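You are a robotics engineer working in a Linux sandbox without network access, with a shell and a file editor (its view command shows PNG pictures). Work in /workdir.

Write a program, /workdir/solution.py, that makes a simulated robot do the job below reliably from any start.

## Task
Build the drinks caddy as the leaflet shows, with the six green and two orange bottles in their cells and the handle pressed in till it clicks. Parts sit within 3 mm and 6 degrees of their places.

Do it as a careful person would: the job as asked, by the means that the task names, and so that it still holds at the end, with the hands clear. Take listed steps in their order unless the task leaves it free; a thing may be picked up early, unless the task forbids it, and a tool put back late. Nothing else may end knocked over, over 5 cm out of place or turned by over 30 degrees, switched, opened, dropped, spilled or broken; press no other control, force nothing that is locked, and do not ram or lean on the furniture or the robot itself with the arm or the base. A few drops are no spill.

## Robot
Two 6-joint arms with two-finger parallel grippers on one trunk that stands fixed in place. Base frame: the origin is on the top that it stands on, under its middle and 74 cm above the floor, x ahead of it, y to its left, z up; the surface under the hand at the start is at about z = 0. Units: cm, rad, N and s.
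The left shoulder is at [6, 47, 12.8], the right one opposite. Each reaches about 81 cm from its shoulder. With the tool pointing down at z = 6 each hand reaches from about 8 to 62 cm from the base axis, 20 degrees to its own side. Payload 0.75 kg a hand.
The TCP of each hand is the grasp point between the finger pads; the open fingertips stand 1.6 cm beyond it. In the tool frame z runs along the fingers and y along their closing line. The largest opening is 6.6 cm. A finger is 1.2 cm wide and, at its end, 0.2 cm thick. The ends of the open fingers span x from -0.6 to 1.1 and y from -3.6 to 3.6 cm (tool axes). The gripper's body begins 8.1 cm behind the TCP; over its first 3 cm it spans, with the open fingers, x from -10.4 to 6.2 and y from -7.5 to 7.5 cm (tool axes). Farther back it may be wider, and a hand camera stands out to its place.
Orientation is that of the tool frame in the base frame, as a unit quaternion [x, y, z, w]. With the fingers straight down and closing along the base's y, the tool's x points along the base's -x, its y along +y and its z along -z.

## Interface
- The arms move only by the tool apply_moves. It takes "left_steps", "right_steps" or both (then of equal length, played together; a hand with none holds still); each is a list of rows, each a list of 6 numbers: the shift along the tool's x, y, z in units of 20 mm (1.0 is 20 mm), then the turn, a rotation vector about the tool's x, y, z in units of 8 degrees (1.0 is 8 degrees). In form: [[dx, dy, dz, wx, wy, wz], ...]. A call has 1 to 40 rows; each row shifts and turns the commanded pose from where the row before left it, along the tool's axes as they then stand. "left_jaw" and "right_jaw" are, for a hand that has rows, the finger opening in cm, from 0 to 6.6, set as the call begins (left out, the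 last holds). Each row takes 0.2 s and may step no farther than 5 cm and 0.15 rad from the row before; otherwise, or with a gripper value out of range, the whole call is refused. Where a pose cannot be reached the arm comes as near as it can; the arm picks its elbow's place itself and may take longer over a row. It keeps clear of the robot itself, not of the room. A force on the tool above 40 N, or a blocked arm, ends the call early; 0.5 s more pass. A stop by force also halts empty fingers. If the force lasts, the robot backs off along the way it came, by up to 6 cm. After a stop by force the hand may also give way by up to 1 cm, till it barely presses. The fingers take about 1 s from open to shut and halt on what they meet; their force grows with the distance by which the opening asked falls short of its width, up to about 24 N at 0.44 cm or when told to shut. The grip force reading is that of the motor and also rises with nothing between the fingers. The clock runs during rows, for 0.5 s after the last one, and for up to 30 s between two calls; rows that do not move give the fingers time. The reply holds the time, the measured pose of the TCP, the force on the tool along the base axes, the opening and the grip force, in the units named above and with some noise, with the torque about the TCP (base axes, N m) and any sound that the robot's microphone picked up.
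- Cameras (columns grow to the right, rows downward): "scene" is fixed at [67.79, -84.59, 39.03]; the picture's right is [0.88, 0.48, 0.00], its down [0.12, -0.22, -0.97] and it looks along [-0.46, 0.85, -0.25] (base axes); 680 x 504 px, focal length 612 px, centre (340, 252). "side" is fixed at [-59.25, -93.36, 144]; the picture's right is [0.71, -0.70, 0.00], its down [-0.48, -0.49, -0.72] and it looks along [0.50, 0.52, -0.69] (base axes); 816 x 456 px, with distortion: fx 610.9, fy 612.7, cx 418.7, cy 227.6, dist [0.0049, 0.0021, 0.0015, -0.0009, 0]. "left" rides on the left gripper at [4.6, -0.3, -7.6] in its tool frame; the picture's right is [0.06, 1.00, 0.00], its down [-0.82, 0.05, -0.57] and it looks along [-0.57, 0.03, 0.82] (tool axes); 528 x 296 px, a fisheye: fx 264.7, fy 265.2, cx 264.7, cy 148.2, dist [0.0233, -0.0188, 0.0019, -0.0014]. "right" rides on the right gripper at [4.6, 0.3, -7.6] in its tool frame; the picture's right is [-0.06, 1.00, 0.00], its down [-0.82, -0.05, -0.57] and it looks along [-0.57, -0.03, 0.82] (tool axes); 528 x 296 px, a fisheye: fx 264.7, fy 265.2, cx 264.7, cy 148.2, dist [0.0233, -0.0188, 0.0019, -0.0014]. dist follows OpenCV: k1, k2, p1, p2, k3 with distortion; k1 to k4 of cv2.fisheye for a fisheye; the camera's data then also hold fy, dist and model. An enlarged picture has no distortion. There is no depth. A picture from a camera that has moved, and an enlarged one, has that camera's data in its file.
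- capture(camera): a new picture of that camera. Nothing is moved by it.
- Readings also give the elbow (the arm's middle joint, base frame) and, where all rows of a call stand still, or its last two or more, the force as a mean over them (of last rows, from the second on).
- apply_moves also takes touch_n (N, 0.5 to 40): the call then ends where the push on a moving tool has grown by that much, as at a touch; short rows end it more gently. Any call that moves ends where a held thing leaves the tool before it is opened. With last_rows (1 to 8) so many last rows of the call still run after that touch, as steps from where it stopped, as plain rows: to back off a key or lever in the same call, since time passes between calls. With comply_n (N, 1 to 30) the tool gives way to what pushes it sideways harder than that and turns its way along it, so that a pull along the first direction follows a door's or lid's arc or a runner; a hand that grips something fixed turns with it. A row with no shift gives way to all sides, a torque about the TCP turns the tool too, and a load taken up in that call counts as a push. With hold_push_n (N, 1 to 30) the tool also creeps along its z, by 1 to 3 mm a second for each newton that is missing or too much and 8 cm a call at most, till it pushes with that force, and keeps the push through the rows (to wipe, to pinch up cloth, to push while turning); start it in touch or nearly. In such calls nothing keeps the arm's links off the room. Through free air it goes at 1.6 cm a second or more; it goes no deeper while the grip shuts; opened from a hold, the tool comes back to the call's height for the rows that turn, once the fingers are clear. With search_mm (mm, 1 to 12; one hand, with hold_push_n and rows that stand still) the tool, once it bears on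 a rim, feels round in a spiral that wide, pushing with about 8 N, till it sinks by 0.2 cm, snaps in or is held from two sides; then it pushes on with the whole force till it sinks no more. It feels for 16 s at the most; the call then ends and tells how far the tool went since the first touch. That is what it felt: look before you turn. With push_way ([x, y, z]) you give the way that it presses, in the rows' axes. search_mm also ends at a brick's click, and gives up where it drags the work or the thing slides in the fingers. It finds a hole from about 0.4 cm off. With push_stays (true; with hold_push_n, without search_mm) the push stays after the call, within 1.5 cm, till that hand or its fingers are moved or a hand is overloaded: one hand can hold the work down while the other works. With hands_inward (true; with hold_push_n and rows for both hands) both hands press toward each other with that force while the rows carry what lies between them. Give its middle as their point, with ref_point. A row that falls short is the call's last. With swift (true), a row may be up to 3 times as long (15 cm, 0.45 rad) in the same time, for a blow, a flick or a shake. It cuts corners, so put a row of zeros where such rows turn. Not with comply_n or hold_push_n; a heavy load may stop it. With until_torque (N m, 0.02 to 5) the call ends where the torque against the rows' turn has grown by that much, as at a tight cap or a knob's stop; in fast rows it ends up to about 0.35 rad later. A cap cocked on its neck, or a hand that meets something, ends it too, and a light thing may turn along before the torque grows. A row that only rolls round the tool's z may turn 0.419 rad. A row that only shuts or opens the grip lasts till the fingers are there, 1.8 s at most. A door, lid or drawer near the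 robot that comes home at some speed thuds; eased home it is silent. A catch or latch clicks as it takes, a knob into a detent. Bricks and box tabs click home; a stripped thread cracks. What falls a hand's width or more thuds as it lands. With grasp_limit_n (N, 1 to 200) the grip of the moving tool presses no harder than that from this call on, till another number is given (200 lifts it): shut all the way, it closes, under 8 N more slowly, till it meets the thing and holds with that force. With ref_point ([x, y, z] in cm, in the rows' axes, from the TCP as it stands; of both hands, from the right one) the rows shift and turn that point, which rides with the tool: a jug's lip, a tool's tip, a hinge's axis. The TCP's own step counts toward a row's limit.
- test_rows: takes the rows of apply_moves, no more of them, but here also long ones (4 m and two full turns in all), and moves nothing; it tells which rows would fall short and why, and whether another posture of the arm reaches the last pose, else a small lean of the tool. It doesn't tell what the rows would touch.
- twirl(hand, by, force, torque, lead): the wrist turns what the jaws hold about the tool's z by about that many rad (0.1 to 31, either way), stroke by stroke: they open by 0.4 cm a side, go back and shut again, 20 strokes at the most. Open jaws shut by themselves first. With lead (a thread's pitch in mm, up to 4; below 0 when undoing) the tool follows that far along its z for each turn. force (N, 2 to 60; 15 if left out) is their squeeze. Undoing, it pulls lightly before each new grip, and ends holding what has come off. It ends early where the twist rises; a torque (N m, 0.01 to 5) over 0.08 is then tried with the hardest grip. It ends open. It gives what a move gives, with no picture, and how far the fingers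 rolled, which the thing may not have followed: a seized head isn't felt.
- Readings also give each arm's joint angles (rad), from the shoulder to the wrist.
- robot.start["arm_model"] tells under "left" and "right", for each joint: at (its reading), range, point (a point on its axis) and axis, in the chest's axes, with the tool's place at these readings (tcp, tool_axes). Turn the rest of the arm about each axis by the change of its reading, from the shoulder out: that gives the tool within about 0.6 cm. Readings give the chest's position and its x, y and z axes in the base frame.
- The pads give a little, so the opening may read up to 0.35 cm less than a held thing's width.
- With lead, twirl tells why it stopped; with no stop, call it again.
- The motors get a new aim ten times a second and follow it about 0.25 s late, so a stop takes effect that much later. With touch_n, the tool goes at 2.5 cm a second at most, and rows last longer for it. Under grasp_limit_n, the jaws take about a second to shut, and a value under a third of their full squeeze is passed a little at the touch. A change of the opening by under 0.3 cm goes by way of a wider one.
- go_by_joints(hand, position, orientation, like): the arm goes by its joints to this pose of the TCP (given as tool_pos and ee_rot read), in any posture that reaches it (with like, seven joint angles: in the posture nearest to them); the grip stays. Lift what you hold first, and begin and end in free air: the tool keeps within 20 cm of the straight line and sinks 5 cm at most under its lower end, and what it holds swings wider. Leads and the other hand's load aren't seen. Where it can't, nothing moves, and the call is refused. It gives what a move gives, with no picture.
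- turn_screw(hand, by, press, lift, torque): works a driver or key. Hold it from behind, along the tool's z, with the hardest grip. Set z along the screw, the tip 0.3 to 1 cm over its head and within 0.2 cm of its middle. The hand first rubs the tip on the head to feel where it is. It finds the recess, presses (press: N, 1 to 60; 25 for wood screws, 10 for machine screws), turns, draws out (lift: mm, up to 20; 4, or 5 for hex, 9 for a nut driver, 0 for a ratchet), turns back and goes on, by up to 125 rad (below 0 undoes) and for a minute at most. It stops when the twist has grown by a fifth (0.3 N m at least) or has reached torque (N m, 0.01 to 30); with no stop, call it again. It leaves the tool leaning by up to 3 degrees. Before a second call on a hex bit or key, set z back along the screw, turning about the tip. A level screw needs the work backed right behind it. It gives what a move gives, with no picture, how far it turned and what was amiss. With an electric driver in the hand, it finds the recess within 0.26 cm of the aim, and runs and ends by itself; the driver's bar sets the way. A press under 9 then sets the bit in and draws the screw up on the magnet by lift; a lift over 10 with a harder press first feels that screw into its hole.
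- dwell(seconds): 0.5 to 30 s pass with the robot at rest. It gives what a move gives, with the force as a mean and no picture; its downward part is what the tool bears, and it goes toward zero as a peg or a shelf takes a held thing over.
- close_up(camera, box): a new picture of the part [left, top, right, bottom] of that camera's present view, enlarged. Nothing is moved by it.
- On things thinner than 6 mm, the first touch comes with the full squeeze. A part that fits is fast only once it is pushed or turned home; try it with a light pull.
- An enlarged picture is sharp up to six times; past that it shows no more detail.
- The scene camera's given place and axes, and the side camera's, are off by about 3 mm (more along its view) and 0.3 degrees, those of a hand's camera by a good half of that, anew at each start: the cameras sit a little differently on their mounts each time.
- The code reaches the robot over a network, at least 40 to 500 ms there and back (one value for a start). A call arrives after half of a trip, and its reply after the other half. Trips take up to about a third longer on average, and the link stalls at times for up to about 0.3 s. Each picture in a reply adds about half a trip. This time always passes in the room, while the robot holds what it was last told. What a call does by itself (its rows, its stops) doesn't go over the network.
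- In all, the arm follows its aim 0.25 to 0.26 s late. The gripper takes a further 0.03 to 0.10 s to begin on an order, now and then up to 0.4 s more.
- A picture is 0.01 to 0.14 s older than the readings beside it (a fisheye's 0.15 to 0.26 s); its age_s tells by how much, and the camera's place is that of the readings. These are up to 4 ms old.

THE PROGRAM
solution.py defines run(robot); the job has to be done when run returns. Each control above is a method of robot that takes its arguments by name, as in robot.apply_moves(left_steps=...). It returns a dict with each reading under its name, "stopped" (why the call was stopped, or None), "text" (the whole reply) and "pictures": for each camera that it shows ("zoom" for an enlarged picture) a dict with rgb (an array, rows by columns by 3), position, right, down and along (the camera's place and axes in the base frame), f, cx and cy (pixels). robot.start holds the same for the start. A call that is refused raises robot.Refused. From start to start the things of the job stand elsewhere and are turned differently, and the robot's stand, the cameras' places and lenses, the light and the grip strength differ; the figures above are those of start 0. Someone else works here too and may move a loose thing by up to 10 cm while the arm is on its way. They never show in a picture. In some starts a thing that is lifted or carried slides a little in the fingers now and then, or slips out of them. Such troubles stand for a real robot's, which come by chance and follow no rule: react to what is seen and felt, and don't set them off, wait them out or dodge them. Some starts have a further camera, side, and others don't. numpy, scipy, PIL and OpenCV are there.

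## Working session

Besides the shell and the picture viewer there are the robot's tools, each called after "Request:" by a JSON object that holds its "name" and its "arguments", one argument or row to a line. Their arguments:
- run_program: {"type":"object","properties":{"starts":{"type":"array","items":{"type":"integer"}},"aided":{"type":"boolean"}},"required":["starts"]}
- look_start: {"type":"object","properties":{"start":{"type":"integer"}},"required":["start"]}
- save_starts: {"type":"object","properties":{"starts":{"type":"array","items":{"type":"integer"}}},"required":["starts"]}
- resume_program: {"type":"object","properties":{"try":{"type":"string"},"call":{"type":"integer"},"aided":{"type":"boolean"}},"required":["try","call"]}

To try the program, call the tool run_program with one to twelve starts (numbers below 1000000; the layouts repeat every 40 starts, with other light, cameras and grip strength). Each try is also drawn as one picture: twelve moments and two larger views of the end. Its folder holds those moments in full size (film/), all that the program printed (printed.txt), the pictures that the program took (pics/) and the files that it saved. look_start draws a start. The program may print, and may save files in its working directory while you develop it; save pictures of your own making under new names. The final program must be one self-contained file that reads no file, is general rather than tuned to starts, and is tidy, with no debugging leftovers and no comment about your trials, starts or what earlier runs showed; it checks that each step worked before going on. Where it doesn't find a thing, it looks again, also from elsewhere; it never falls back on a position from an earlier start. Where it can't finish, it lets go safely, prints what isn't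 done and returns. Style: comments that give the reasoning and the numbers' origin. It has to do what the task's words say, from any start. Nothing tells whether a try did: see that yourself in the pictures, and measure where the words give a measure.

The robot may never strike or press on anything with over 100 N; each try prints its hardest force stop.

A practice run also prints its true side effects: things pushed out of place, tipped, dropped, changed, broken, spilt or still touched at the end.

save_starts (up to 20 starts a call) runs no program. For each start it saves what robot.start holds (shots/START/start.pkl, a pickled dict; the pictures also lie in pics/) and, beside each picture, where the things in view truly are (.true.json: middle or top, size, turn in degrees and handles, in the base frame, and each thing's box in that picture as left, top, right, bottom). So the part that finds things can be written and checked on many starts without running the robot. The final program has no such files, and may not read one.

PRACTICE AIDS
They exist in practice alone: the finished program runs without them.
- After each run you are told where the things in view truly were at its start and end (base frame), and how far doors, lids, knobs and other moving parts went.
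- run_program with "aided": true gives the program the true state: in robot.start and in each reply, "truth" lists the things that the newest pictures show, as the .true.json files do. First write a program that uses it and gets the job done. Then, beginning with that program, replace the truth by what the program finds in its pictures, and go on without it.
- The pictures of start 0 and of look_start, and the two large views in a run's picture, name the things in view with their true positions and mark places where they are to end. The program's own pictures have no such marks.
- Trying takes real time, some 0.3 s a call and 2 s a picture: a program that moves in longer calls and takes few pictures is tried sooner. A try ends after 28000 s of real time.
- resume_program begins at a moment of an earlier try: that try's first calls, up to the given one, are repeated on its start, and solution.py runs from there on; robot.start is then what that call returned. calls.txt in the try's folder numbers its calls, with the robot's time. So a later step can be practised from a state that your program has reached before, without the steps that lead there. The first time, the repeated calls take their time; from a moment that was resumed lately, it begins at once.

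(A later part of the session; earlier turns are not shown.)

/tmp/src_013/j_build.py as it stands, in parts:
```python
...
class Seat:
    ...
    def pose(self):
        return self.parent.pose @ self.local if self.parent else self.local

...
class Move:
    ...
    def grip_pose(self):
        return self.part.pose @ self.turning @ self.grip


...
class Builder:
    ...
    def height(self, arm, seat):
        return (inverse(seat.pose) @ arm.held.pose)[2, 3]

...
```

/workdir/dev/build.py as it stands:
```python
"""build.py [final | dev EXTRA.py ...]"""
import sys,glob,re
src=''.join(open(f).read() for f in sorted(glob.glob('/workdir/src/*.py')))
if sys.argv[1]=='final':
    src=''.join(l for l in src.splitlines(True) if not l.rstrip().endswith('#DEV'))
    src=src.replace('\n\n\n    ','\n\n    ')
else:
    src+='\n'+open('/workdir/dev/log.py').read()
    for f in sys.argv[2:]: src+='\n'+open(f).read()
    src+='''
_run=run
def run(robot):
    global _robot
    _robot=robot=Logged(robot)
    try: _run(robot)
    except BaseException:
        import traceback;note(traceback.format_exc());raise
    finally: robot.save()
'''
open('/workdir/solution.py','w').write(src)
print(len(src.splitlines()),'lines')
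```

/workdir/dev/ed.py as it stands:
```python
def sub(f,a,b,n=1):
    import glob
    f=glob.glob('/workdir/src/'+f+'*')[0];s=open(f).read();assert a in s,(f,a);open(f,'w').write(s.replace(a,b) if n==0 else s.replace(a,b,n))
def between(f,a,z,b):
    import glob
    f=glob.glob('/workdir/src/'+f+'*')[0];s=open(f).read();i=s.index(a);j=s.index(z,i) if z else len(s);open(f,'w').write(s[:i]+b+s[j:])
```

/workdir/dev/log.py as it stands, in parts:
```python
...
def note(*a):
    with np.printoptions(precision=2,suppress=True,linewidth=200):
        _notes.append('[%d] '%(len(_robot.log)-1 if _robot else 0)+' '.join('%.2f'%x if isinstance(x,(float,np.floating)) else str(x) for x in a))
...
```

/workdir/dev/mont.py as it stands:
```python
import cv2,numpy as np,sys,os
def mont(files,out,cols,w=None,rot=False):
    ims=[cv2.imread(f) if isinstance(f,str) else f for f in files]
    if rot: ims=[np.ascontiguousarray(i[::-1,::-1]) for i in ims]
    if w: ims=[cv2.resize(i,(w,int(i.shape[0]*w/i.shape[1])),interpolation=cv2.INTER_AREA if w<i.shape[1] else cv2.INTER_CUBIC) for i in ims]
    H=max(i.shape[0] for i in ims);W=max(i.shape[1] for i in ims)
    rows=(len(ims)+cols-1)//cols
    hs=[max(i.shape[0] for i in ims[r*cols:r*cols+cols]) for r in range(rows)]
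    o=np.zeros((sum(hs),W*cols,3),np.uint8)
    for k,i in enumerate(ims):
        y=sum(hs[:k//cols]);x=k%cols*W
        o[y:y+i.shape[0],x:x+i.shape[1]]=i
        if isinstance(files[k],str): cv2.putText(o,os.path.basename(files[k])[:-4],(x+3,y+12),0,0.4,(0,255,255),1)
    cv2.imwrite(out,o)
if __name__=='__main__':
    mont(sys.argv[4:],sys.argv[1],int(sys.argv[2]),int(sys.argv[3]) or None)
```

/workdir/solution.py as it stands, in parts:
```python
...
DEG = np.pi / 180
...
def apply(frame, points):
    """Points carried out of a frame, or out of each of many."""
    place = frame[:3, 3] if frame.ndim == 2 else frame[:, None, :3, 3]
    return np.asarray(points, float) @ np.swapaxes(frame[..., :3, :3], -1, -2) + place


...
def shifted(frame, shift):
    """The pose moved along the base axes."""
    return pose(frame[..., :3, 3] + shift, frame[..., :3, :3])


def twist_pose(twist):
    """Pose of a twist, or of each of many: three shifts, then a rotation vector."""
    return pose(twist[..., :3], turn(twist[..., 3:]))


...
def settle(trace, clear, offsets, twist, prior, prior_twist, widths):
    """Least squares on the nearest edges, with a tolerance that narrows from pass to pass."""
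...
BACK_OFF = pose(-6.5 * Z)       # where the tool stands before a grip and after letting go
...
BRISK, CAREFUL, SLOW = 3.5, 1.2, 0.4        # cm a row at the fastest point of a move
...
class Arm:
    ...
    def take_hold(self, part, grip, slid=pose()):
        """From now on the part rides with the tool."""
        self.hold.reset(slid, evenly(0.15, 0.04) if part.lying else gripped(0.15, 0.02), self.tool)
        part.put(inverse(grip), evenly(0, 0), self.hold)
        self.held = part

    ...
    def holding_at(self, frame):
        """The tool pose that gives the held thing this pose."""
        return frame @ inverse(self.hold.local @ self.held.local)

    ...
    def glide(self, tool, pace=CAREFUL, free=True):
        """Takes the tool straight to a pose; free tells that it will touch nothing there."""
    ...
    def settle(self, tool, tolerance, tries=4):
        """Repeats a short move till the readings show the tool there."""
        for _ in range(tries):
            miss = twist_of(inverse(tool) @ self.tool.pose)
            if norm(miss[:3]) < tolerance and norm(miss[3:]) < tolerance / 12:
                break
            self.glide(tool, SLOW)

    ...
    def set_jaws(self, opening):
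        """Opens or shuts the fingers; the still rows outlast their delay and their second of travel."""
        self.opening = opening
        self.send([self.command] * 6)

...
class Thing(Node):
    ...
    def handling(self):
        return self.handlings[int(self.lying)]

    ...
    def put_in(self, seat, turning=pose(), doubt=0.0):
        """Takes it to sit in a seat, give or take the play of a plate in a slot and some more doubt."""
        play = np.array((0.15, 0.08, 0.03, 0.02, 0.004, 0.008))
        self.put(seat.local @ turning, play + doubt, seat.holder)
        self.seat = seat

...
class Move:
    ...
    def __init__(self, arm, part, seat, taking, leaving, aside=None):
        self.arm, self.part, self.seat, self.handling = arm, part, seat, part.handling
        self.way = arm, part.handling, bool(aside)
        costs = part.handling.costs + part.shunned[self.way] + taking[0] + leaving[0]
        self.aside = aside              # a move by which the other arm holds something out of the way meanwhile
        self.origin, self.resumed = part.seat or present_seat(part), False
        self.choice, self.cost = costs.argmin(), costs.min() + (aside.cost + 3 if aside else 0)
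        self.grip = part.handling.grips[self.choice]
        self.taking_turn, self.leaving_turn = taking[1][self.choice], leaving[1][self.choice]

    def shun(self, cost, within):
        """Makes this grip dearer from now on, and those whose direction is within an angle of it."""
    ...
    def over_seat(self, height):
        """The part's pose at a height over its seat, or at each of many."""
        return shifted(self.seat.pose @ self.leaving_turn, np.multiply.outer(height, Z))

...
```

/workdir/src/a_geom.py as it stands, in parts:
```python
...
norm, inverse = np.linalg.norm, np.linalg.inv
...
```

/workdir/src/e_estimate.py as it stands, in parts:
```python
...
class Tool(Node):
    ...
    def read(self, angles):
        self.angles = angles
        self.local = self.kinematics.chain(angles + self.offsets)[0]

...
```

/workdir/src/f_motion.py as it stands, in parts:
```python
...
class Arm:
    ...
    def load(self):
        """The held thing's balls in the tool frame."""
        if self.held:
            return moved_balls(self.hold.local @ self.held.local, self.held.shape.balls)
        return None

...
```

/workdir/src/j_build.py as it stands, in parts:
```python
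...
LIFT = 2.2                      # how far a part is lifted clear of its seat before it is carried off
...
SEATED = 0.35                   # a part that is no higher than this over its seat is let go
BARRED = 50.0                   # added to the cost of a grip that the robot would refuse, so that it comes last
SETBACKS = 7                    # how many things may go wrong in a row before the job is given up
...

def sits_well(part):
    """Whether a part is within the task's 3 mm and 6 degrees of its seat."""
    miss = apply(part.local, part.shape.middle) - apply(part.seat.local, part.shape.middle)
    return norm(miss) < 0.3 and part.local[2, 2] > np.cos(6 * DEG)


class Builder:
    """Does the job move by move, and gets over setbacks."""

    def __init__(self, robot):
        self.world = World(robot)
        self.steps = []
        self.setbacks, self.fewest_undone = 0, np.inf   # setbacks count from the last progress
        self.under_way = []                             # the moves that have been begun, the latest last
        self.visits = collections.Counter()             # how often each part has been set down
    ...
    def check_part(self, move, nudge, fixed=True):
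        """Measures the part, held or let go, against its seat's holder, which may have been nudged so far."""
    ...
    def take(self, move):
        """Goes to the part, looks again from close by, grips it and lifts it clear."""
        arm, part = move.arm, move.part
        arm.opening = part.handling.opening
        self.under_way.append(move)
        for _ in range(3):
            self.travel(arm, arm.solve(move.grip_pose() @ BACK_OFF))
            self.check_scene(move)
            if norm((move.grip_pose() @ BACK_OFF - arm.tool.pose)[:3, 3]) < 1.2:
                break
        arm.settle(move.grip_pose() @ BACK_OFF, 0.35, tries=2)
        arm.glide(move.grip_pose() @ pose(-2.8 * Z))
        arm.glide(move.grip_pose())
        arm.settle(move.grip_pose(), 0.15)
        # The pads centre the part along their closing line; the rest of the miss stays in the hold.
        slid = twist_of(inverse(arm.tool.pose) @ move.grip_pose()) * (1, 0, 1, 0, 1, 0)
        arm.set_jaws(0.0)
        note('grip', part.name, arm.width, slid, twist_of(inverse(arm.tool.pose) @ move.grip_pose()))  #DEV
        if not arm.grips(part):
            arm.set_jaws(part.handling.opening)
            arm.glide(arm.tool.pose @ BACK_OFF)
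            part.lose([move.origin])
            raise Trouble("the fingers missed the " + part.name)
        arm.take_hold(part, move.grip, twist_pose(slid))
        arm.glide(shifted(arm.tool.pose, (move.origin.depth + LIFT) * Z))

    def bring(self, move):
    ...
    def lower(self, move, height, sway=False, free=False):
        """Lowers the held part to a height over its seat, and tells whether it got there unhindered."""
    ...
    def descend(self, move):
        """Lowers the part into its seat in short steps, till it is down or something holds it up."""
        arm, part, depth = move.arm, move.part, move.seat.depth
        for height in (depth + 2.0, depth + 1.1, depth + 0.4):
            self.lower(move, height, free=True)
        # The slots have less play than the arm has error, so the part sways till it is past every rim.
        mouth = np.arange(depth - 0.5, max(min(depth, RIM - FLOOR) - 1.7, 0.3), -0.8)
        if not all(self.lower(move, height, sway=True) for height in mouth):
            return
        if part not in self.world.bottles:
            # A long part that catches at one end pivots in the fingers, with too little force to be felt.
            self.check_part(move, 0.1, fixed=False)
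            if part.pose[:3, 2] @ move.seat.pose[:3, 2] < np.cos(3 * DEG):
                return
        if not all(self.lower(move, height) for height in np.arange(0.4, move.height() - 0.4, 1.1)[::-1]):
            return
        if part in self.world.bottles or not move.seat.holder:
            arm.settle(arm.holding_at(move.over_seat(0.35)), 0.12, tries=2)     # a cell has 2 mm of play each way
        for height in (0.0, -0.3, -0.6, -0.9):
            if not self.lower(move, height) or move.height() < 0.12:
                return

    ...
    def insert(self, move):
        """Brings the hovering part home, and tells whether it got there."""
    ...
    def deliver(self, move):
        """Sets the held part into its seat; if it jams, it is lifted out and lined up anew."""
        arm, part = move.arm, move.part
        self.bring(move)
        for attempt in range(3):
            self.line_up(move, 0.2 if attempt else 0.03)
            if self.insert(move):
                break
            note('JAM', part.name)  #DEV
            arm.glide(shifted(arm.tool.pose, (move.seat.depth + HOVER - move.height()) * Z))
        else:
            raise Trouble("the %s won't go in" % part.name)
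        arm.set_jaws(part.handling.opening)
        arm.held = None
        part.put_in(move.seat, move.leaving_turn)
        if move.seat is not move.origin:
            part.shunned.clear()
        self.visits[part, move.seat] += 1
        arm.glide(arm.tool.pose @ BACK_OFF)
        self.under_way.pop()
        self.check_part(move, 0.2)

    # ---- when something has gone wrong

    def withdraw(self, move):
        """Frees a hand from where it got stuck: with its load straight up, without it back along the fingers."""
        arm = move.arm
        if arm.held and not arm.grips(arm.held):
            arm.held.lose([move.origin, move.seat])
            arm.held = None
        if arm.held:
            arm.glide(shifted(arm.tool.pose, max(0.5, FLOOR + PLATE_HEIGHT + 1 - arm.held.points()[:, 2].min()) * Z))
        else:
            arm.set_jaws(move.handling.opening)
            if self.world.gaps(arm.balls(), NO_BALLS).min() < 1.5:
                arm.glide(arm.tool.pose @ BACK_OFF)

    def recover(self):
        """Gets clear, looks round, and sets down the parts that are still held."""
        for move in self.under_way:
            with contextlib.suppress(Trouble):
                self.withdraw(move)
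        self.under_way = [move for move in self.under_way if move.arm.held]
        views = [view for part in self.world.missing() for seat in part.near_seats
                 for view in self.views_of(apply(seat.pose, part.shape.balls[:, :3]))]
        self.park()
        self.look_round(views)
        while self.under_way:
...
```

```bash
cd /workdir && ls runs | sed 's/_start.*//' | uniq -c | tr '\n' ' '; cat dev/common.py | head -50; python3 - <<'E'
import pickle,glob
r=sorted(glob.glob('runs/020*'))[0]
log=pickle.load(open(r+'/log.pkl','rb'))
for n,k,rep in log[-12:]:
    print(n,list(rep['pictures']),len(rep.get('truth',[])) if rep.get('truth') else None)
for n,k,rep in log[::-1]:
    if rep.get('truth'): print(str(rep['truth'])[:900]);break
E
```

```text
      1 002       1 005       3 006       8 010       3 012       3 013       1 014       1 015      12 016      12 017      12 018      11 019       8 020      12 021      12 022      12 023 import sys,os,glob,json,pickle,time
sys.path.insert(0,'/workdir/dev')
for _f in sorted(glob.glob('/workdir/src/*.py')): exec(compile(open(_f).read(),_f,'exec'))
def note(*a): pass
def keep(*a): pass
from mont import mont
np.set_printoptions(precision=2,suppress=True,linewidth=170)
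def load_run(d):
    L=pickle.load(open(d+'/log.pkl','rb'));fs=sorted(glob.glob(d+'/pics/*.png'),key=lambda f:int(os.path.basename(f).split('_')[0]))
    for c,p in L[0][2]['pictures'].items(): p['file']=f'{d}/pics/000_{c}.png'
    fs=[f for f in fs if not os.path.basename(f).startswith('000_')];k=0
    for n,a,r in L[1:]:
        for c,p in r['pictures'].items():
            if k<len(fs):
                assert fs[k].endswith(c+'.png'),(fs[k],c);p['file']=fs[k]
            k+=1
    return L
def with_rgb(p):
    p=dict(p);p['rgb']=np.ascontiguousarray(cv2.imread(p['file'])[...,::-1]);return p
def cam_pose(p):
    U,_,V=np.linalg.svd(np.c_[p['right'],p['down'],p['along']]);return pose(p['position'],U@V)
nothing=lambda P:np.zeros(len(P),bool)
def draw(im,lens,shape,placed,hidden=nothing,col=(255,0,255),k=1):
    t=Trace(lens,shape,placed,hidden,4.0)
    for p in t.pixels: cv2.circle(im,tuple(np.rint(((p+.5)*k-.5)*16).astype(int)),8,col,-1,cv2.LINE_AA,4)
capture ['right'] 15
apply_moves [] 15
capture ['right'] 15
apply_moves [] 15
capture ['right'] 15
apply_moves [] 15
capture ['right'] 15
apply_moves [] 15
capture ['right'] 15
apply_moves [] 15
capture ['scene'] 15
capture ['side'] 15
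[{'name': 'drinks caddy', 'centre': [32.2, 11.7, 3.5], 'size': [29.4, 13.8, 7.0], 'yaw': -91.0, 'tilt': 0, 'foot_top_z': [0.0, 7.0]}, {'name': 'long divider', 'centre': [41.9, 44.1, 4.3], 'size': [24.9, 0.6, 7.0], 'yaw': -77.0, 'tilt': 6, 'foot_top_z': [0.8, 7.8]}, {'name': 'short divider', 'centre': [24.0, 40.2, 4.3], 'size': [12.1, 0.6, 7.0], 'yaw': -78.0, 'tilt': 0, 'foot_top_z': [0.8, 7.8]}, {'name': 'short divider', 'centre': [29.9, 41.4, 4.3], 'size': [12.1, 0.6, 7.0], 'yaw': -78.0, 'tilt': 0, 'foot_top_z': [0.8, 7.8]}, {'name': 'short divider', 'centre': [37.1, 43.2, 3.9], 'size': [12.1, 0.6, 7.0], 'yaw': -48.0, 'tilt': 34, 'foot_top_z': [0.8, 6.9]}, {'name': 'lime soda bottle', 'centre': [53.0, -24.6, 7.6], 'size': [5.4, 5.4, 15.2], 'yaw': -56.0, 'tilt': 0, 'foot_top_z': [0.0, 15.2]}, {'name': 'lime soda bottle', 'centre': [15.8, -16.4, 7.6], 'size': [5.4, 5.4, 15.2], 'yaw': -137
```

```bash
cd /workdir && cat > dev/cells.py <<'E'
"""cells.py [-v] RUNS (aided, dev build): bottles' offsets in their cells, true and estimated, after release and at the end"""
import sys,pickle,numpy as np
np.set_printoptions(precision=2,suppress=True,linewidth=170)
cells=np.array([x*6.4+1j*k*3.2 for x in(-1.5,-.5,.5,1.5) for k in(-1,1)])
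C=lambda p:p[0]+1j*p[1]
def true_offsets(truth,yaw):
    mid=[C(t['centre']) for t in truth if t['name']=='drinks caddy' or ('divider' in t['name'] and 'holder' not in t['name'] and abs(t['centre'][2]-4.6)<.15)]
    if len(mid)!=5: return {}
    out={}
    for t in truth:
        if 'bottle' in t['name'] and abs(t['centre'][2]-8.7)<.15:
            q=(C(t['centre'])-np.mean(mid))*np.exp(-1j*yaw);i=abs(q-cells).argmin();out[i]=q-cells[i]
    return out
rows=[]
for r in [a for a in sys.argv[1:] if a!='-v']:
    log=pickle.load(open(r+'/log.pkl','rb'));kept=pickle.load(open(r+'/kept.pkl','rb'))
    if not log[0][2].get('truth'): continue
    states=[k for k in kept if k[1]=='state'];seen={}
    for k in states:
        if not k[2].startswith('after'): continue
        T=k[3];cad=T[0][2];yaw=np.arctan2(cad[1,0],cad[0,0]);tr=true_offsets(log[k[0]][2]['truth'],yaw)
        for n,known,P in T:
            L=np.linalg.inv(cad)@P
            if 'bottle' in n and abs(L[2,3]-1.1)<.3 and abs(C(L[:2,3])-cells).min()<1:
                q=C((L@[0,0,7.6,1])[:2]);i=abs(q-cells).argmin()
                d=seen.setdefault(i,dict(est=q-cells[i],first=tr.get(i,np.nan),hist=[]))
                if i in tr: d['hist'].append(tr[i])
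    for i,d in seen.items():
        if d['hist']:
            rows.append((d['est'],d['first'],d['hist'][-1]))
            if '-v' in sys.argv: print(r[5:],i,'est',np.round(d['est'],2),'true',np.array(d['hist']))
a=np.array(rows);a=a[~np.isnan(a).any(1)]
f=lambda v:'rms/axis %.3f  95%% %.2f max %.2f'%(np.sqrt((abs(v)**2).mean()/2),np.percentile(abs(v),95),abs(v).max())
print(len(a));print('est      ',f(a[:,0]));print('true 1st ',f(a[:,1]));print('true end ',f(a[:,2]));print('est-true ',f(a[:,0]-a[:,1]));print('end-first',f(a[:,2]-a[:,1]))
E
for r in 016 018 019 020; do echo $r; python3 dev/cells.py runs/${r}_* 2>&1 | tail -6; done; python3 dev/cells.py -v runs/016_start8* | head -24 | cut -c1-190
```

```text
016
93
est       rms/axis 0.103  95% 0.22 max 0.40
true 1st  rms/axis 0.105  95% 0.24 max 0.31
true end  rms/axis 0.106  95% 0.26 max 0.31
est-true  rms/axis 0.049  95% 0.10 max 0.40
end-first rms/axis 0.032  95% 0.10 max 0.25
018
88
est       rms/axis 0.103  95% 0.24 max 0.29
true 1st  rms/axis 0.116  95% 0.26 max 0.32
true end  rms/axis 0.114  95% 0.26 max 0.33
est-true  rms/axis 0.045  95% 0.12 max 0.14
end-first rms/axis 0.027  95% 0.10 max 0.11
019
  File "/workdir/dev/cells.py", line 32, in <module>
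    a=np.array(rows);a=a[~np.isnan(a).any(1)]
                          ~~~~~~~~~~~~~~~^^^
    return umr_any(a, axis, dtype, out, keepdims)
numpy.exceptions.AxisError: axis 1 is out of bounds for array of dimension 1
020
  File "/workdir/dev/cells.py", line 32, in <module>
    a=np.array(rows);a=a[~np.isnan(a).any(1)]
                          ~~~~~~~~~~~~~~~^^^
    return umr_any(a, axis, dtype, out, keepdims)
numpy.exceptions.AxisError: axis 1 is out of bounds for array of dimension 1
016_start82 3 est (-0.01+0.16j) true [-0.01+0.17j -0.01+0.17j -0.01+0.17j -0.01+0.16j -0.01+0.17j -0.01+0.17j -0.01+0.17j -0.01+0.15j -0.01+0.13j]
016_start82 2 est (-0.09-0.02j) true [-0.05+0.07j -0.05+0.07j -0.04+0.06j -0.05+0.07j -0.04+0.07j -0.04+0.07j -0.05+0.05j -0.05+0.03j]
016_start82 5 est (-0.05+0.03j) true [-0.01+0.03j -0.01+0.04j -0.01+0.03j -0.01+0.04j -0.01+0.04j -0.01+0.01j -0.01-0.01j]
016_start82 4 est (-0.05+0.14j) true [-0.04+0.14j -0.04+0.13j -0.04+0.13j -0.04+0.14j -0.04+0.11j -0.04+0.19j]
016_start82 1 est (0.09-0.01j) true [0.18-0.j   0.18-0.01j 0.18-0.01j 0.18-0.02j 0.19-0.04j]
016_start82 0 est (-0.04-0.04j) true [-0.05-0.j   -0.05-0.01j -0.05-0.02j -0.05-0.03j]
016_start82 7 est (0.08+0.04j) true [0.09+0.1j  0.09+0.08j 0.09+0.05j]
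016_start82 6 est (-0.12+0.17j) true [-0.14+0.18j -0.14+0.15j]
016_start83 3 est (0.05+0.09j) true [0.04+0.1j 0.04+0.1j 0.04+0.1j 0.04+0.1j 0.04+0.1j 0.04+0.1j 0.05+0.1j 0.05+0.1j 0.05+0.1j]
016_start83 4 est (0.08+0.11j) true [0.01+0.14j 0.01+0.14j 0.01+0.14j 0.01+0.14j 0.01+0.14j 0.03+0.14j 0.03+0.15j 0.03+0.15j]
016_start83 2 est (0.01+0.06j) true [-0.01+0.08j -0.01+0.08j -0.01+0.08j -0.01+0.08j  0.02+0.08j  0.02+0.08j  0.02+0.08j]
016_start83 0 est (0.05+0.2j) true [0.07+0.23j 0.07+0.24j 0.07+0.24j 0.09+0.23j 0.09+0.22j 0.09+0.22j]
016_start83 5 est (0.1+0.16j) true [0.05+0.16j 0.05+0.16j 0.07+0.16j 0.06+0.17j 0.06+0.17j]
016_start83 1 est (0.06+0.06j) true [0.03+0.05j 0.04+0.04j 0.04+0.03j 0.04+0.03j]
016_start83 6 est 0.07j true [-0.05+0.1j  -0.05+0.11j -0.05+0.11j]
016_start83 7 est (0.14-0.06j) true [0.1-0.06j 0.1-0.06j]
016_start84 2 est (-0.08+0.04j) true [-0.02+0.14j -0.02+0.15j -0.02+0.14j  0.  +0.14j  0.01+0.16j  0.  +0.16j  0.  +0.16j  0.01+0.15j  0.01+0.16j  0.01+0.16j]
016_start84 5 est (-0.08+0.09j) true [-0.11+0.1j  -0.09+0.1j  -0.08+0.12j -0.08+0.12j -0.08+0.12j -0.08+0.12j -0.08+0.12j -0.08+0.12j]
016_start84 4 est (-0.08-0.04j) true [-0.03+0.01j -0.03+0.03j -0.03+0.02j -0.03+0.02j -0.03+0.03j -0.03+0.03j -0.03+0.03j]
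016_start84 3 est (-0.16-0.07j) true [-0.11-0.14j -0.11-0.14j -0.11-0.14j -0.11-0.15j -0.11-0.14j -0.11-0.14j]
016_start84 1 est (-0.11-0.01j) true [-0.07-0.01j -0.07-0.01j -0.07-0.02j -0.07-0.01j -0.07-0.01j]
016_start84 0 est (-0.01+0.11j) true [0.01+0.09j 0.01+0.09j 0.01+0.09j 0.01+0.09j]
016_start84 7 est (0.01+0.05j) true [-0.01+0.08j -0.  +0.07j -0.  +0.07j]
016_start84 6 est (-0.13+0.07j) true [-0.14+0.11j -0.14+0.11j]
```

```bash
cd /workdir && cat > dev/phases.py <<'E'
import sys,re,numpy as np
np.set_printoptions(precision=2,suppress=True,linewidth=170)
V=lambda s:[np.array(x.split(),float) for x in re.findall(r'\[([^\]]*)\]',s)[1:]]
rows=[]
for r in [a for a in sys.argv[1:] if a!='-v']:
    for blk in open(r+'/notes.txt').read().split('MOVE ')[1:]:
        L=blk.split('\n')
        if 'bottle' not in L[0] or 'TROUBLE' in blk or 'lower 9.00' not in blk: continue
        lows=[(float(l.split()[2]),*V(l)) for l in L if '  lower' in l]
        il=max(i for i,l in enumerate(L) if '  lower' in l)
        after=[V(l)[0] for l in L[il:] if '  miss' in l]
        if not after: continue
        end=[l for l in lows if l[0]<=0.41]
        rows.append((end[0][1][:2],end[1][1][:2],end[-1][1][:2],after[0][:2],len(end)-1,end[-1][2],end[-1][1],sum('settle' in l for l in L[il-5:])))
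        if '-v' in sys.argv and np.linalg.norm(after[0][:2])>.2: print(r[5:],L[0].split('[')[-1][:18],' | '.join('%.1f %s'%(l[0],l[1][:3]) for l in end),end[-1][2],'after',after[0][:2])
a=np.array([r[:4] for r in rows]);n=np.array([r[4] for r in rows])
f=lambda v:'rms/axis %.3f  95%% %.2f max %.2f  >0.2: %.0f%%'%(np.sqrt((v**2).mean()),np.percentile(np.linalg.norm(v,axis=1),95),np.linalg.norm(v,axis=1).max(),100*(np.linalg.norm(v,axis=1)>.2).mean())
print(len(a),np.bincount(n))
for k,name in enumerate(('at 0.4','at 0.0','last','after')): print(name,f(a[:,k]))
print('after-last',f(a[:,3]-a[:,2]));print('after-at0',f(a[:,3]-a[:,1]))
for k in(1,2): print(k,'steps: after',f(a[n==k,3]),'after-last',f((a[:,3]-a[:,2])[n==k]))
E
python3 dev/phases.py -v runs/021_* runs/022_* | cut -c1-200
```

```text
021_start200  0.77  0.   -0.64] 0.4 [-0.14  0.15  0.14] | 0.0 [0.07 0.16 0.2 ] | -0.3 [0.19 0.15 0.01] [ 0.  -0.4  1.7] after [ 0.2  -0.02]
021_start214  0.64  0.   -0.77] 0.4 [ 0.1  -0.08  0.43] | 0.0 [ 0.1  -0.03  0.03] [1.7 1.5 1.7] after [0.27 0.05]
021_start217  0.5   0.   -0.87] 0.4 [0.03 0.04 0.39] | 0.0 [0.14 0.   0.06] [-0.5  0.1  1.8] after [0.21 0.  ]
021_start219  0.17  0.   -0.98] 0.4 [ 0.14 -0.02  0.34] | 0.0 [ 0.09 -0.01  0.04] [-0.4  1.   4. ] after [0.29 0.1 ]
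021_start219  0.  0. -1.] False 0.4 [0.2  0.03 0.55] | 0.0 [ 0.26 -0.1   0.17] | -0.3 [ 0.38 -0.05  0.03] [ 0.7 -3.8  9.4] after [ 0.27 -0.  ]
021_start219  0.17  0.   -0.98] 0.4 [0.24 0.04 0.44] | 0.0 [0.17 0.01 0.07] [ 0.8 -1.4  0.6] after [0.28 0.08]
021_start220  0.17  0.   -0.98] 0.4 [0.07 0.   0.47] | 0.0 [ 0.11 -0.    0.22] | -0.3 [ 0.29 -0.02  0.01] [-1.9  1.3  4.6] after [ 0.32 -0.07]
021_start220  0.  0. -1.] False 0.4 [ 0.07 -0.05  0.37] | 0.0 [ 0.07 -0.02 -0.02] [ 4.3 -3.6  1.6] after [ 0.29 -0.02]
021_start220  0.17  0.   -0.98] 0.4 [ 0.14 -0.01  0.35] | 0.0 [ 0.13 -0.02  0.03] [ 0.3 -1.6  2.9] after [0.01 0.21]
021_start226  0.5   0.   -0.87] 0.4 [ 0.02 -0.1   0.34] | 0.0 [ 0.13 -0.07  0.07] [-0.6 -0.5  2.3] after [0.2  0.01]
021_start236  0.87  0.   -0.5 ] 0.4 [ 0.04 -0.05  0.43] | 0.0 [ 0.08 -0.1   0.02] [ 0.8  0.2 -0.6] after [ 0.12 -0.17]
021_start236  0.5   0.   -0.87] 0.4 [ 0.04 -0.01  0.33] | 0.0 [ 0.06  0.11 -0.02] [-1.2  0.9 -0.6] after [0.05 0.33]
022_start204  0.64  0.   -0.77] 0.4 [-0.09 -0.15  0.48] | 0.0 [0.35 0.2  0.32] | -0.3 [0.49 0.22 0.32] | -0.6 [0.86 0.22 0.3 ] [-0.3 -0.8  8.7] after [0.24 0.08]
022_start231  0.5   0.   -0.87] 0.4 [0.27 0.09 0.61] | 0.0 [0.59 0.04 0.61] | -0.3 [0.73 0.04 0.63] [0.5 3.5 9.1] after [0.4  0.04]
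022_start231  0.5   0.   -0.87] 0.4 [-0.01  0.12  0.34] | 0.0 [-0.02  0.13  0.17] | -0.3 [-0.03  0.15  0.02] [ 1.9 -1.7  6.5] after [-0.19  0.17]
022_start241  0.34  0.   -0.94] 0.4 [0.   0.15 0.22] | 0.0 [0.24 0.04 0.06] [0.6 1.  1.6] after [0.2  0.13]
022_start245  0.5   0.   -0.87] 0.4 [0.13 0.07 0.38] | 0.0 [0.09 0.07 0.03] [0.3 0.4 1.1] after [0.17 0.18]
022_start247  0.17  0.   -0.98] 0.4 [ 0.09 -0.03  0.35] | 0.0 [0.09 0.03 0.02] [ 4.5 -2.8 -0.1] after [0.22 0.07]
022_start248  0.5   0.   -0.87] 0.4 [ 0.01 -0.1   0.45] | 0.0 [-0.12  0.07  0.07] [ 1.3 -0.1 -0.4] after [-0.24  0.09]
022_start248  0.34  0.   -0.94] 0.4 [-0.01  0.01  0.43] | 0.0 [-0.01  0.01  0.01] [ 0.3 -0.3  2.6] after [0.07 0.21]
022_start249  0.64  0.   -0.77] 0.4 [-0.14  0.01  0.39] | 0.0 [-0.1   0.14  0.11] [0.  0.9 0.8] after [-0.13  0.22]
022_start255  0.17  0.   -0.98] 0.4 [ 0.14 -0.04  0.39] | 0.0 [ 0.17 -0.04  0.02] [0.9 1.  0.8] after [ 0.17 -0.12]
022_start255  0.17  0.   -0.98] 0.4 [-0.07 -0.04  0.46] | 0.0 [ 0.01 -0.04  0.11] [ 0.3  0.1 -0.2] after [ 0.25 -0.07]
022_start256  0.17  0.   -0.98] 0.4 [ 0.07 -0.03  0.42] | 0.0 [ 0.17 -0.02  0.  ] [ 1.6 -0.4  1.2] after [0.21 0.  ]
022_start256  0.17  0.   -0.98] 0.4 [ 0.03 -0.06  0.3 ] | 0.0 [0.07 0.   0.11] [1.2 0.5 0. ] after [0.22 0.03]
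022_start256  0.34  0.   -0.94] 0.4 [-0.02 -0.12  0.28] | 0.0 [ 0.19 -0.12  0.09] [ 0.7 -0.7  4.9] after [ 0.14 -0.17]
181 [  0 155  25   1]
at 0.4 rms/axis 0.091  95% 0.24 max 0.30  >0.2: 10%
at 0.0 rms/axis 0.098  95% 0.25 max 0.59  >0.2: 8%
last rms/axis 0.125  95% 0.33 max 0.89  >0.2: 15%
after rms/axis 0.100  95% 0.26 max 0.40  >0.2: 14%
after-last rms/axis 0.097  95% 0.24 max 0.64  >0.2: 12%
after-at0 rms/axis 0.081  95% 0.21 max 0.26  >0.2: 8%
1 steps: after rms/axis 0.096  95% 0.25 max 0.33  >0.2: 13% after-last rms/axis 0.080  95% 0.21 max 0.26  >0.2: 8%
2 steps: after rms/axis 0.116  95% 0.32 max 0.40  >0.2: 20% after-last rms/axis 0.143  95% 0.32 max 0.44  >0.2: 36%
```

```bash
cd /workdir && cat > /tmp/reg.py <<'E'
import sys,re,numpy as np,glob
np.set_printoptions(precision=3,suppress=True,linewidth=170)
V=lambda s:[np.array(x.split(),float) for x in re.findall(r'\[([^\]]*)\]',s)]
R=[]
for r in sorted(glob.glob('runs/01[678]_*')+glob.glob('runs/02[12]_*')):
    for blk in open(r+'/notes.txt').read().split('MOVE ')[1:]:
        L=blk.split('\n')
        if 'bottle' not in L[0] or 'TROUBLE' in blk or 'JAM' in blk or 'lower 9.00' not in blk: continue
        lows=[(float(l.split()[2]),*V(l)[1:]) for l in L if '  lower' in l]
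        il=max(i for i,l in enumerate(L) if '  lower' in l)
        after=[V(l)[1] for l in L[il:] if '  miss' in l]
        end=[l for l in lows if l[0]<=0.41]
        if not after or len(end)<2: continue
        st=[V(l)[1:] for l in L[il-5:] if 'settle' in l]
        hold=[V(l)[2] for l in L[:il] if '  miss' in l][-1]
        R.append(dict(run=r,side=L[0].split()[2],lean=V(L[0])[-1][0],m4=end[0][1],m0=end[1][1],last=end[-1][1],after=after[0],n=len(end)-1,hold=hold,ns=len(st)))
print(len(R))
g=lambda k:np.array([r[k] for r in R])
for k in('m4','m0','last','after','hold'): print(k,'mean',g(k).mean(0),'std',g(k).std(0))
one=g('n')==1
for ax in(0,1):
    A=np.c_[np.ones(len(R)),g('lean'),g('m4')[:,ax],g('m0')[:,ax],g('m0')[:,2],g('m0')[:,4-ax],g('hold')[:,4-ax],g('hold')[:,ax]][one];y=g('after')[one,ax]
    c=np.linalg.lstsq(A,y,rcond=None)[0];print('1 lean m4 m0 z0 tilt holdtilt holdshift',c,'res',(y-A@c).std(),'se',(y-A@c).std()*np.sqrt(np.diag(np.linalg.inv(A.T@A))))
d=(g('after')-g('m0'))[:,:2]
within=[];means=[]
for r in sorted(set(g('run'))):
    m=one&(g('run')==r)&(g('side')=='right')
    if m.sum()>3: within.append(d[m].var(0,ddof=1));means.append(d[m].mean(0))
print('within run',np.sqrt(np.mean(within,0)),'between',np.std(means,0))
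for l in sorted(set(g('lean'))):
    m=g('lean')==l;print(l,m.sum(),g('after')[m,:2].mean(0),g('after')[m,:2].std(0),g('m0')[m,:3].mean(0),g('m4')[m,:3].mean(0))
E
python3 /tmp/reg.py
```

```text
453
m4 mean [-0.007 -0.002  0.347 -0.004  0.037 -0.007] std [0.096 0.085 0.113 0.154 0.164 0.202]
m0 mean [ 0.053  0.004  0.049  0.006 -0.113 -0.006] std [0.096 0.075 0.085 0.143 0.19  0.168]
last mean [ 0.076  0.005  0.024  0.008 -0.16  -0.004] std [0.133 0.074 0.057 0.141 0.255 0.168]
after mean [0.064 0.008 0.001 0.032 0.055 0.   ] std [0.093 0.086 0.011 0.205 0.079 0.005]
hold mean [ 0.035  0.011  0.003  0.039  0.16  -0.024] std [0.139 0.027 0.168 0.336 0.542 0.22 ]
1 lean m4 m0 z0 tilt holdtilt holdshift [ 0.068 -0.081  0.027  0.696  0.117  0.077  0.03  -0.066] res 0.06632041507971291 se [0.011 0.019 0.044 0.072 0.085 0.034 0.007 0.023]
1 lean m4 m0 z0 tilt holdtilt holdshift [ 0.027 -0.038 -0.044  0.761 -0.095  0.014  0.048 -0.079] res 0.06386955285182647 se [0.01  0.018 0.04  0.075 0.081 0.039 0.01  0.132]
within run [0.077 0.058] between [0.039 0.034]
-0.5 1 [-0.14 -0.07] [0. 0.] [-0.4  -0.08  0.03] [-0.06 -0.04  0.14]
-0.34 1 [-0.05 -0.1 ] [0. 0.] [-0.1  -0.06  0.07] [-0.1   0.11  0.2 ]
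0.0 2 [ 0.28 -0.01] [0.01 0.01] [ 0.165 -0.06   0.075] [ 0.135 -0.01   0.46 ]
0.17 40 [0.147 0.022] [0.08  0.068] [0.074 0.002 0.047] [0.027 0.008 0.375]
0.34 57 [0.081 0.016] [0.075 0.093] [0.044 0.006 0.047] [-0.023 -0.003  0.358]
0.5 182 [0.048 0.011] [0.091 0.092] [0.046 0.003 0.05 ] [-0.006 -0.001  0.365]
0.64 108 [0.045 0.007] [0.095 0.082] [0.057 0.007 0.047] [-0.016  0.004  0.322]
0.77 50 [ 0.072 -0.013] [0.075 0.079] [0.072 0.001 0.055] [ 0.005 -0.023  0.304]
0.87 12 [0.082 0.002] [0.063 0.082] [ 0.032 -0.004  0.043] [-0.023 -0.002  0.353]
```

```bash
cd /workdir && python3 - <<'E'
import re,numpy as np,glob,collections
V=lambda s:[np.array(x.split(),float) for x in re.findall(r'\[([^\]]*)\]',s)]
D=collections.defaultdict(list)
for r in sorted(glob.glob('runs/02[12]_*')):
    for blk in open(r+'/notes.txt').read().split('MOVE ')[1:]:
        L=blk.split('\n')
        if '  lower' not in blk: continue
        il=max(i for i,l in enumerate(L) if '  lower' in l)
        after=[V(l)[1] for l in L[il:] if '  miss' in l]
        name=' '.join(L[0].split()[:2]).replace(' left','').replace(' right','')
        sup=[float(l.split('loosen')[1].split()[0]) for l in L[il:] if 'fit '+name in l and 'loosen' in l]
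        if after: D[name].append((*after[-1],max(sup[-2:],default=0)))
for k,v in D.items():
    v=np.array(v);print(k,len(v),'unseen',(abs(v[:,:6]).max(1)==0).sum(),'worst shift',np.sort(np.linalg.norm(v[:,:3],axis=1))[-3:].round(2),'tilt',np.sort(np.linalg.norm(v[:,3:5],axis=1))[-3:].round(2),'support',np.sort(v[:,6])[:4],np.median(v[:,6]))
E
python3 - <<'E'
import sys
sys.path.insert(0,'/workdir/dev')
from ed import *
sub('i','''        self.taking_turn, self.leaving_turn = taking[1][self.choice], leaving[1][self.choice]
''','''        self.taking_turn, self.leaving_turn = taking[1][self.choice], leaving[1][self.choice]
        self.aim = np.zeros(3)          # how far beside the seat the part is aimed, to make up for a miss
''')
sub('i','return shifted(self.seat.pose @ self.leaving_turn, np.multiply.outer(height, Z))','return shifted(self.seat.pose @ self.leaving_turn, self.aim + np.multiply.outer(height, Z))')
sub('j','BARRED = 50.0',"CENTRED = 0.2                   # the task's 0.3, less three times what a look can be off by\nBARRED = 50.0")
between('j','def sits_well(part):','class Builder','''def seat_miss(part):
    """From where a seated part's middle should be to where it is."""
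    return apply(part.pose, part.shape.middle) - apply(part.seat.pose, part.shape.middle)


def sits_well(part):
    """Whether a part is within the task's 3 mm and 6 degrees of its seat."""
    return norm(seat_miss(part)) < 0.3 and part.local[2, 2] > np.cos(6 * DEG)


''')
sub('j','''        arm.settle(move.grip_pose() @ BACK_OFF, 0.35, tries=2)
''','''        arm.settle(move.grip_pose() @ BACK_OFF, 0.35, tries=2)
        self.grip(move)
        arm.glide(shifted(arm.tool.pose, (move.origin.depth + LIFT) * Z))

    def grip(self, move):
        """From just before the part: closes in, shuts the fingers and checks that they hold it."""
        arm, part = move.arm, move.part
''')
sub('j','''        arm.take_hold(part, move.grip, twist_pose(slid))
        arm.glide(shifted(arm.tool.pose, (move.origin.depth + LIFT) * Z))
''','''        arm.take_hold(part, move.grip, twist_pose(slid))
''')
sub('j','''        arm, part, depth = move.arm, move.part, move.seat.depth
''','''        part, depth = move.part, move.seat.depth
''')
sub('j','''                return
        if not all(self.lower(move, height) for height in np.arange(0.4, move.height() - 0.4, 1.1)[::-1]):
            return
        if part in self.world.bottles or not move.seat.holder:
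''','''                return
        self.set_down(move)

    def set_down(self, move):
        """The last stretch, within the seat, till the floor bears the part."""
        arm = move.arm
        if not all(self.lower(move, height) for height in np.arange(0.4, move.height() - 0.4, 1.1)[::-1]):
            return
        if move.part in self.world.bottles or not move.seat.holder:
''')
between('j','''        arm.set_jaws(part.handling.opening)
        arm.held = None
        part.put_in(move.seat''','    # ---- when something has gone wrong','''        if move.seat is not move.origin:
            part.shunned.clear()
        self.visits[part, move.seat] += 1
        self.release(move)
        if part in self.world.bottles and move.seat.holder:
            self.centre(move)

    def release(self, move):
        """Lets go of the seated part, draws back, and looks how it sits."""
        arm = move.arm
        arm.set_jaws(move.part.handling.opening)
        arm.held = None
        move.part.put_in(move.seat, move.leaving_turn)
        arm.glide(arm.tool.pose @ BACK_OFF)
        self.under_way.pop()
        self.check_part(move, 0.2)

    def centre(self, move):
        """A bottle in its cell's corner is over 3 mm off, so one far from the middle is raised and set down anew."""
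        move.origin, move.taking_turn = move.seat, pose()
        for _ in range(3):
            note('  centre', seat_miss(move.part), norm(seat_miss(move.part)))  #DEV
            if norm(seat_miss(move.part)) < CENTRED:
                break
            move.aim -= seat_miss(move.part) * (1, 1, 0) / 3        # most of a miss is chance; the rest would recur
            self.under_way.append(move)
            self.grip(move)
            move.arm.glide(move.arm.holding_at(move.over_seat(1.5)), SLOW, free=False)
            self.set_down(move)
            self.release(move)

''')
E
sed -n '/    def take(self/,/    def bring/p' src/j_build.py; echo 'CENTRED=0.12' > /tmp/inject.py; python3 dev/build.py dev /tmp/inject.py; python3 -c "import ast;ast.parse(open('solution.py').read())"
```

```text
long divider 24 unseen 0 worst shift [0.08 0.09 0.09] tilt [0.34 0.38 0.4 ] support [0.68 0.69 0.71 0.72] 0.76
short divider 70 unseen 0 worst shift [0.26 0.27 0.28] tilt [1.98 2.24 2.61] support [0.49 0.51 0.57 0.61] 0.74
green bottle 146 unseen 0 worst shift [0.31 0.33 0.33] tilt [0.59 0.61 0.61] support [0.   0.56 0.56 0.59] 0.665
orange bottle 47 unseen 0 worst shift [0.26 0.26 0.27] tilt [0.4  0.68 1.14] support [0.6  0.63 0.64 0.65] 0.74
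handle 22 unseen 0 worst shift [0.08 0.09 0.11] tilt [0.23 0.24 0.25] support [0.46 0.49 0.5  0.52] 0.54
    def take(self, move):
        """Goes to the part, looks again from close by, grips it and lifts it clear."""
        arm, part = move.arm, move.part
        arm.opening = part.handling.opening
        self.under_way.append(move)
        for _ in range(3):
            self.travel(arm, arm.solve(move.grip_pose() @ BACK_OFF))
            self.check_scene(move)
            if norm((move.grip_pose() @ BACK_OFF - arm.tool.pose)[:3, 3]) < 1.2:
                break
        arm.settle(move.grip_pose() @ BACK_OFF, 0.35, tries=2)
        self.grip(move)
        arm.glide(shifted(arm.tool.pose, (move.origin.depth + LIFT) * Z))

    def grip(self, move):
        """From just before the part: closes in, shuts the fingers and checks that they hold it."""
        arm, part = move.arm, move.part
        arm.glide(move.grip_pose() @ pose(-2.8 * Z))
        arm.glide(move.grip_pose())
        arm.settle(move.grip_pose(), 0.15)
        # The pads centre the part along their closing line; the rest of the miss stays in the hold.
        slid = twist_of(inverse(arm.tool.pose) @ move.grip_pose()) * (1, 0, 1, 0, 1, 0)
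        arm.set_jaws(0.0)
        note('grip', part.name, arm.width, slid, twist_of(inverse(arm.tool.pose) @ move.grip_pose()))  #DEV
        if not arm.grips(part):
            arm.set_jaws(part.handling.opening)
            arm.glide(arm.tool.pose @ BACK_OFF)
            part.lose([move.origin])
            raise Trouble("the fingers missed the " + part.name)
        arm.take_hold(part, move.grip, twist_pose(slid))

    def bring(self, move):
2406 lines
```

```bash
cd /workdir && python3 - <<'E'
import re,numpy as np,glob,collections
np.set_printoptions(precision=2,suppress=True)
V=lambda s:[np.array(x.split(),float) for x in re.findall(r'\[([^\]]*)\]',s)]
for r in sorted(glob.glob('runs/02[12]_*')+glob.glob('runs/01[678]_*')):
    for blk in open(r+'/notes.txt').read().split('MOVE ')[1:]:
        L=blk.split('\n')
        if '  lower' not in blk or 'short' not in L[0]: continue
        il=max(i for i,l in enumerate(L) if '  lower' in l)
        after=[V(l)[1] for l in L[il:] if '  miss' in l]
        if after and (np.linalg.norm(after[-1][:3])>.17 or abs(after[-1][3])>1.2):
            a=after[-1];print(r,L[il].split()[0],a,'middle y %.2f'%(a[1]-3.5*np.radians(a[3])))
E
```

```text
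runs/016_start105 [133] [0.01 0.21 0.   1.68 0.05 0.16] middle y 0.11
runs/016_start86 [126] [ 0.01  0.16  0.02  1.44 -0.05  0.23] middle y 0.07
runs/017_start125 [107] [ 0.07  0.12  0.01  1.26 -0.11  0.13] middle y 0.04
runs/017_start130 [91] [ 0.02 -0.2   0.01 -1.41 -0.14 -0.23] middle y -0.11
runs/017_start133 [124] [-0.05 -0.18  0.01 -0.66 -0.22  0.12] middle y -0.14
runs/017_start145 [163] [ 0.05 -0.26  0.02 -1.9  -0.08 -0.26] middle y -0.14
runs/017_start146 [124] [-0.    0.29  0.02  2.46 -0.09 -0.03] middle y 0.14
runs/017_start146 [156] [ 0.07  0.32  0.02  2.41  0.01 -0.16] middle y 0.17
runs/018_start161 [160] [-0.05  0.21  0.    1.18  0.09  0.14] middle y 0.14
runs/018_start165 [93] [ 0.07  0.2   0.01  1.82 -0.17  0.21] middle y 0.09
runs/018_start165 [157] [ 0.1  -0.21 -0.03 -1.74 -0.17 -0.09] middle y -0.10
runs/018_start169 [154] [ 0.03  0.27 -0.06  2.02 -0.   -0.07] middle y 0.15
runs/021_start202 [152] [ 0.1  -0.26  0.03 -2.61 -0.11  0.04] middle y -0.10
runs/021_start202 [186] [-0.05  0.18  0.01  1.02  0.01  0.07] middle y 0.12
runs/021_start220 [89] [ 0.08  0.2   0.    0.94 -0.01 -0.06] middle y 0.14
runs/021_start220 [121] [ 0.07  0.16 -0.01  1.16 -0.1  -0.27] middle y 0.09
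runs/021_start220 [153] [ 0.02  0.14  0.01  1.37  0.17 -0.  ] middle y 0.06
runs/021_start226 [153] [ 0.06 -0.25  0.03 -1.72  0.    0.03] middle y -0.14
runs/022_start204 [159] [0.03 0.27 0.02 2.23 0.18 0.16] middle y 0.13
runs/022_start245 [95] [ 0.05  0.19  0.01  1.98 -0.11  0.34] middle y 0.07
runs/022_start248 [120] [-0.   -0.16  0.01 -1.27 -0.07 -0.18] middle y -0.08
runs/022_start249 [158] [ 0.   -0.11 -0.04 -1.74  0.13 -0.08] middle y -0.00
```

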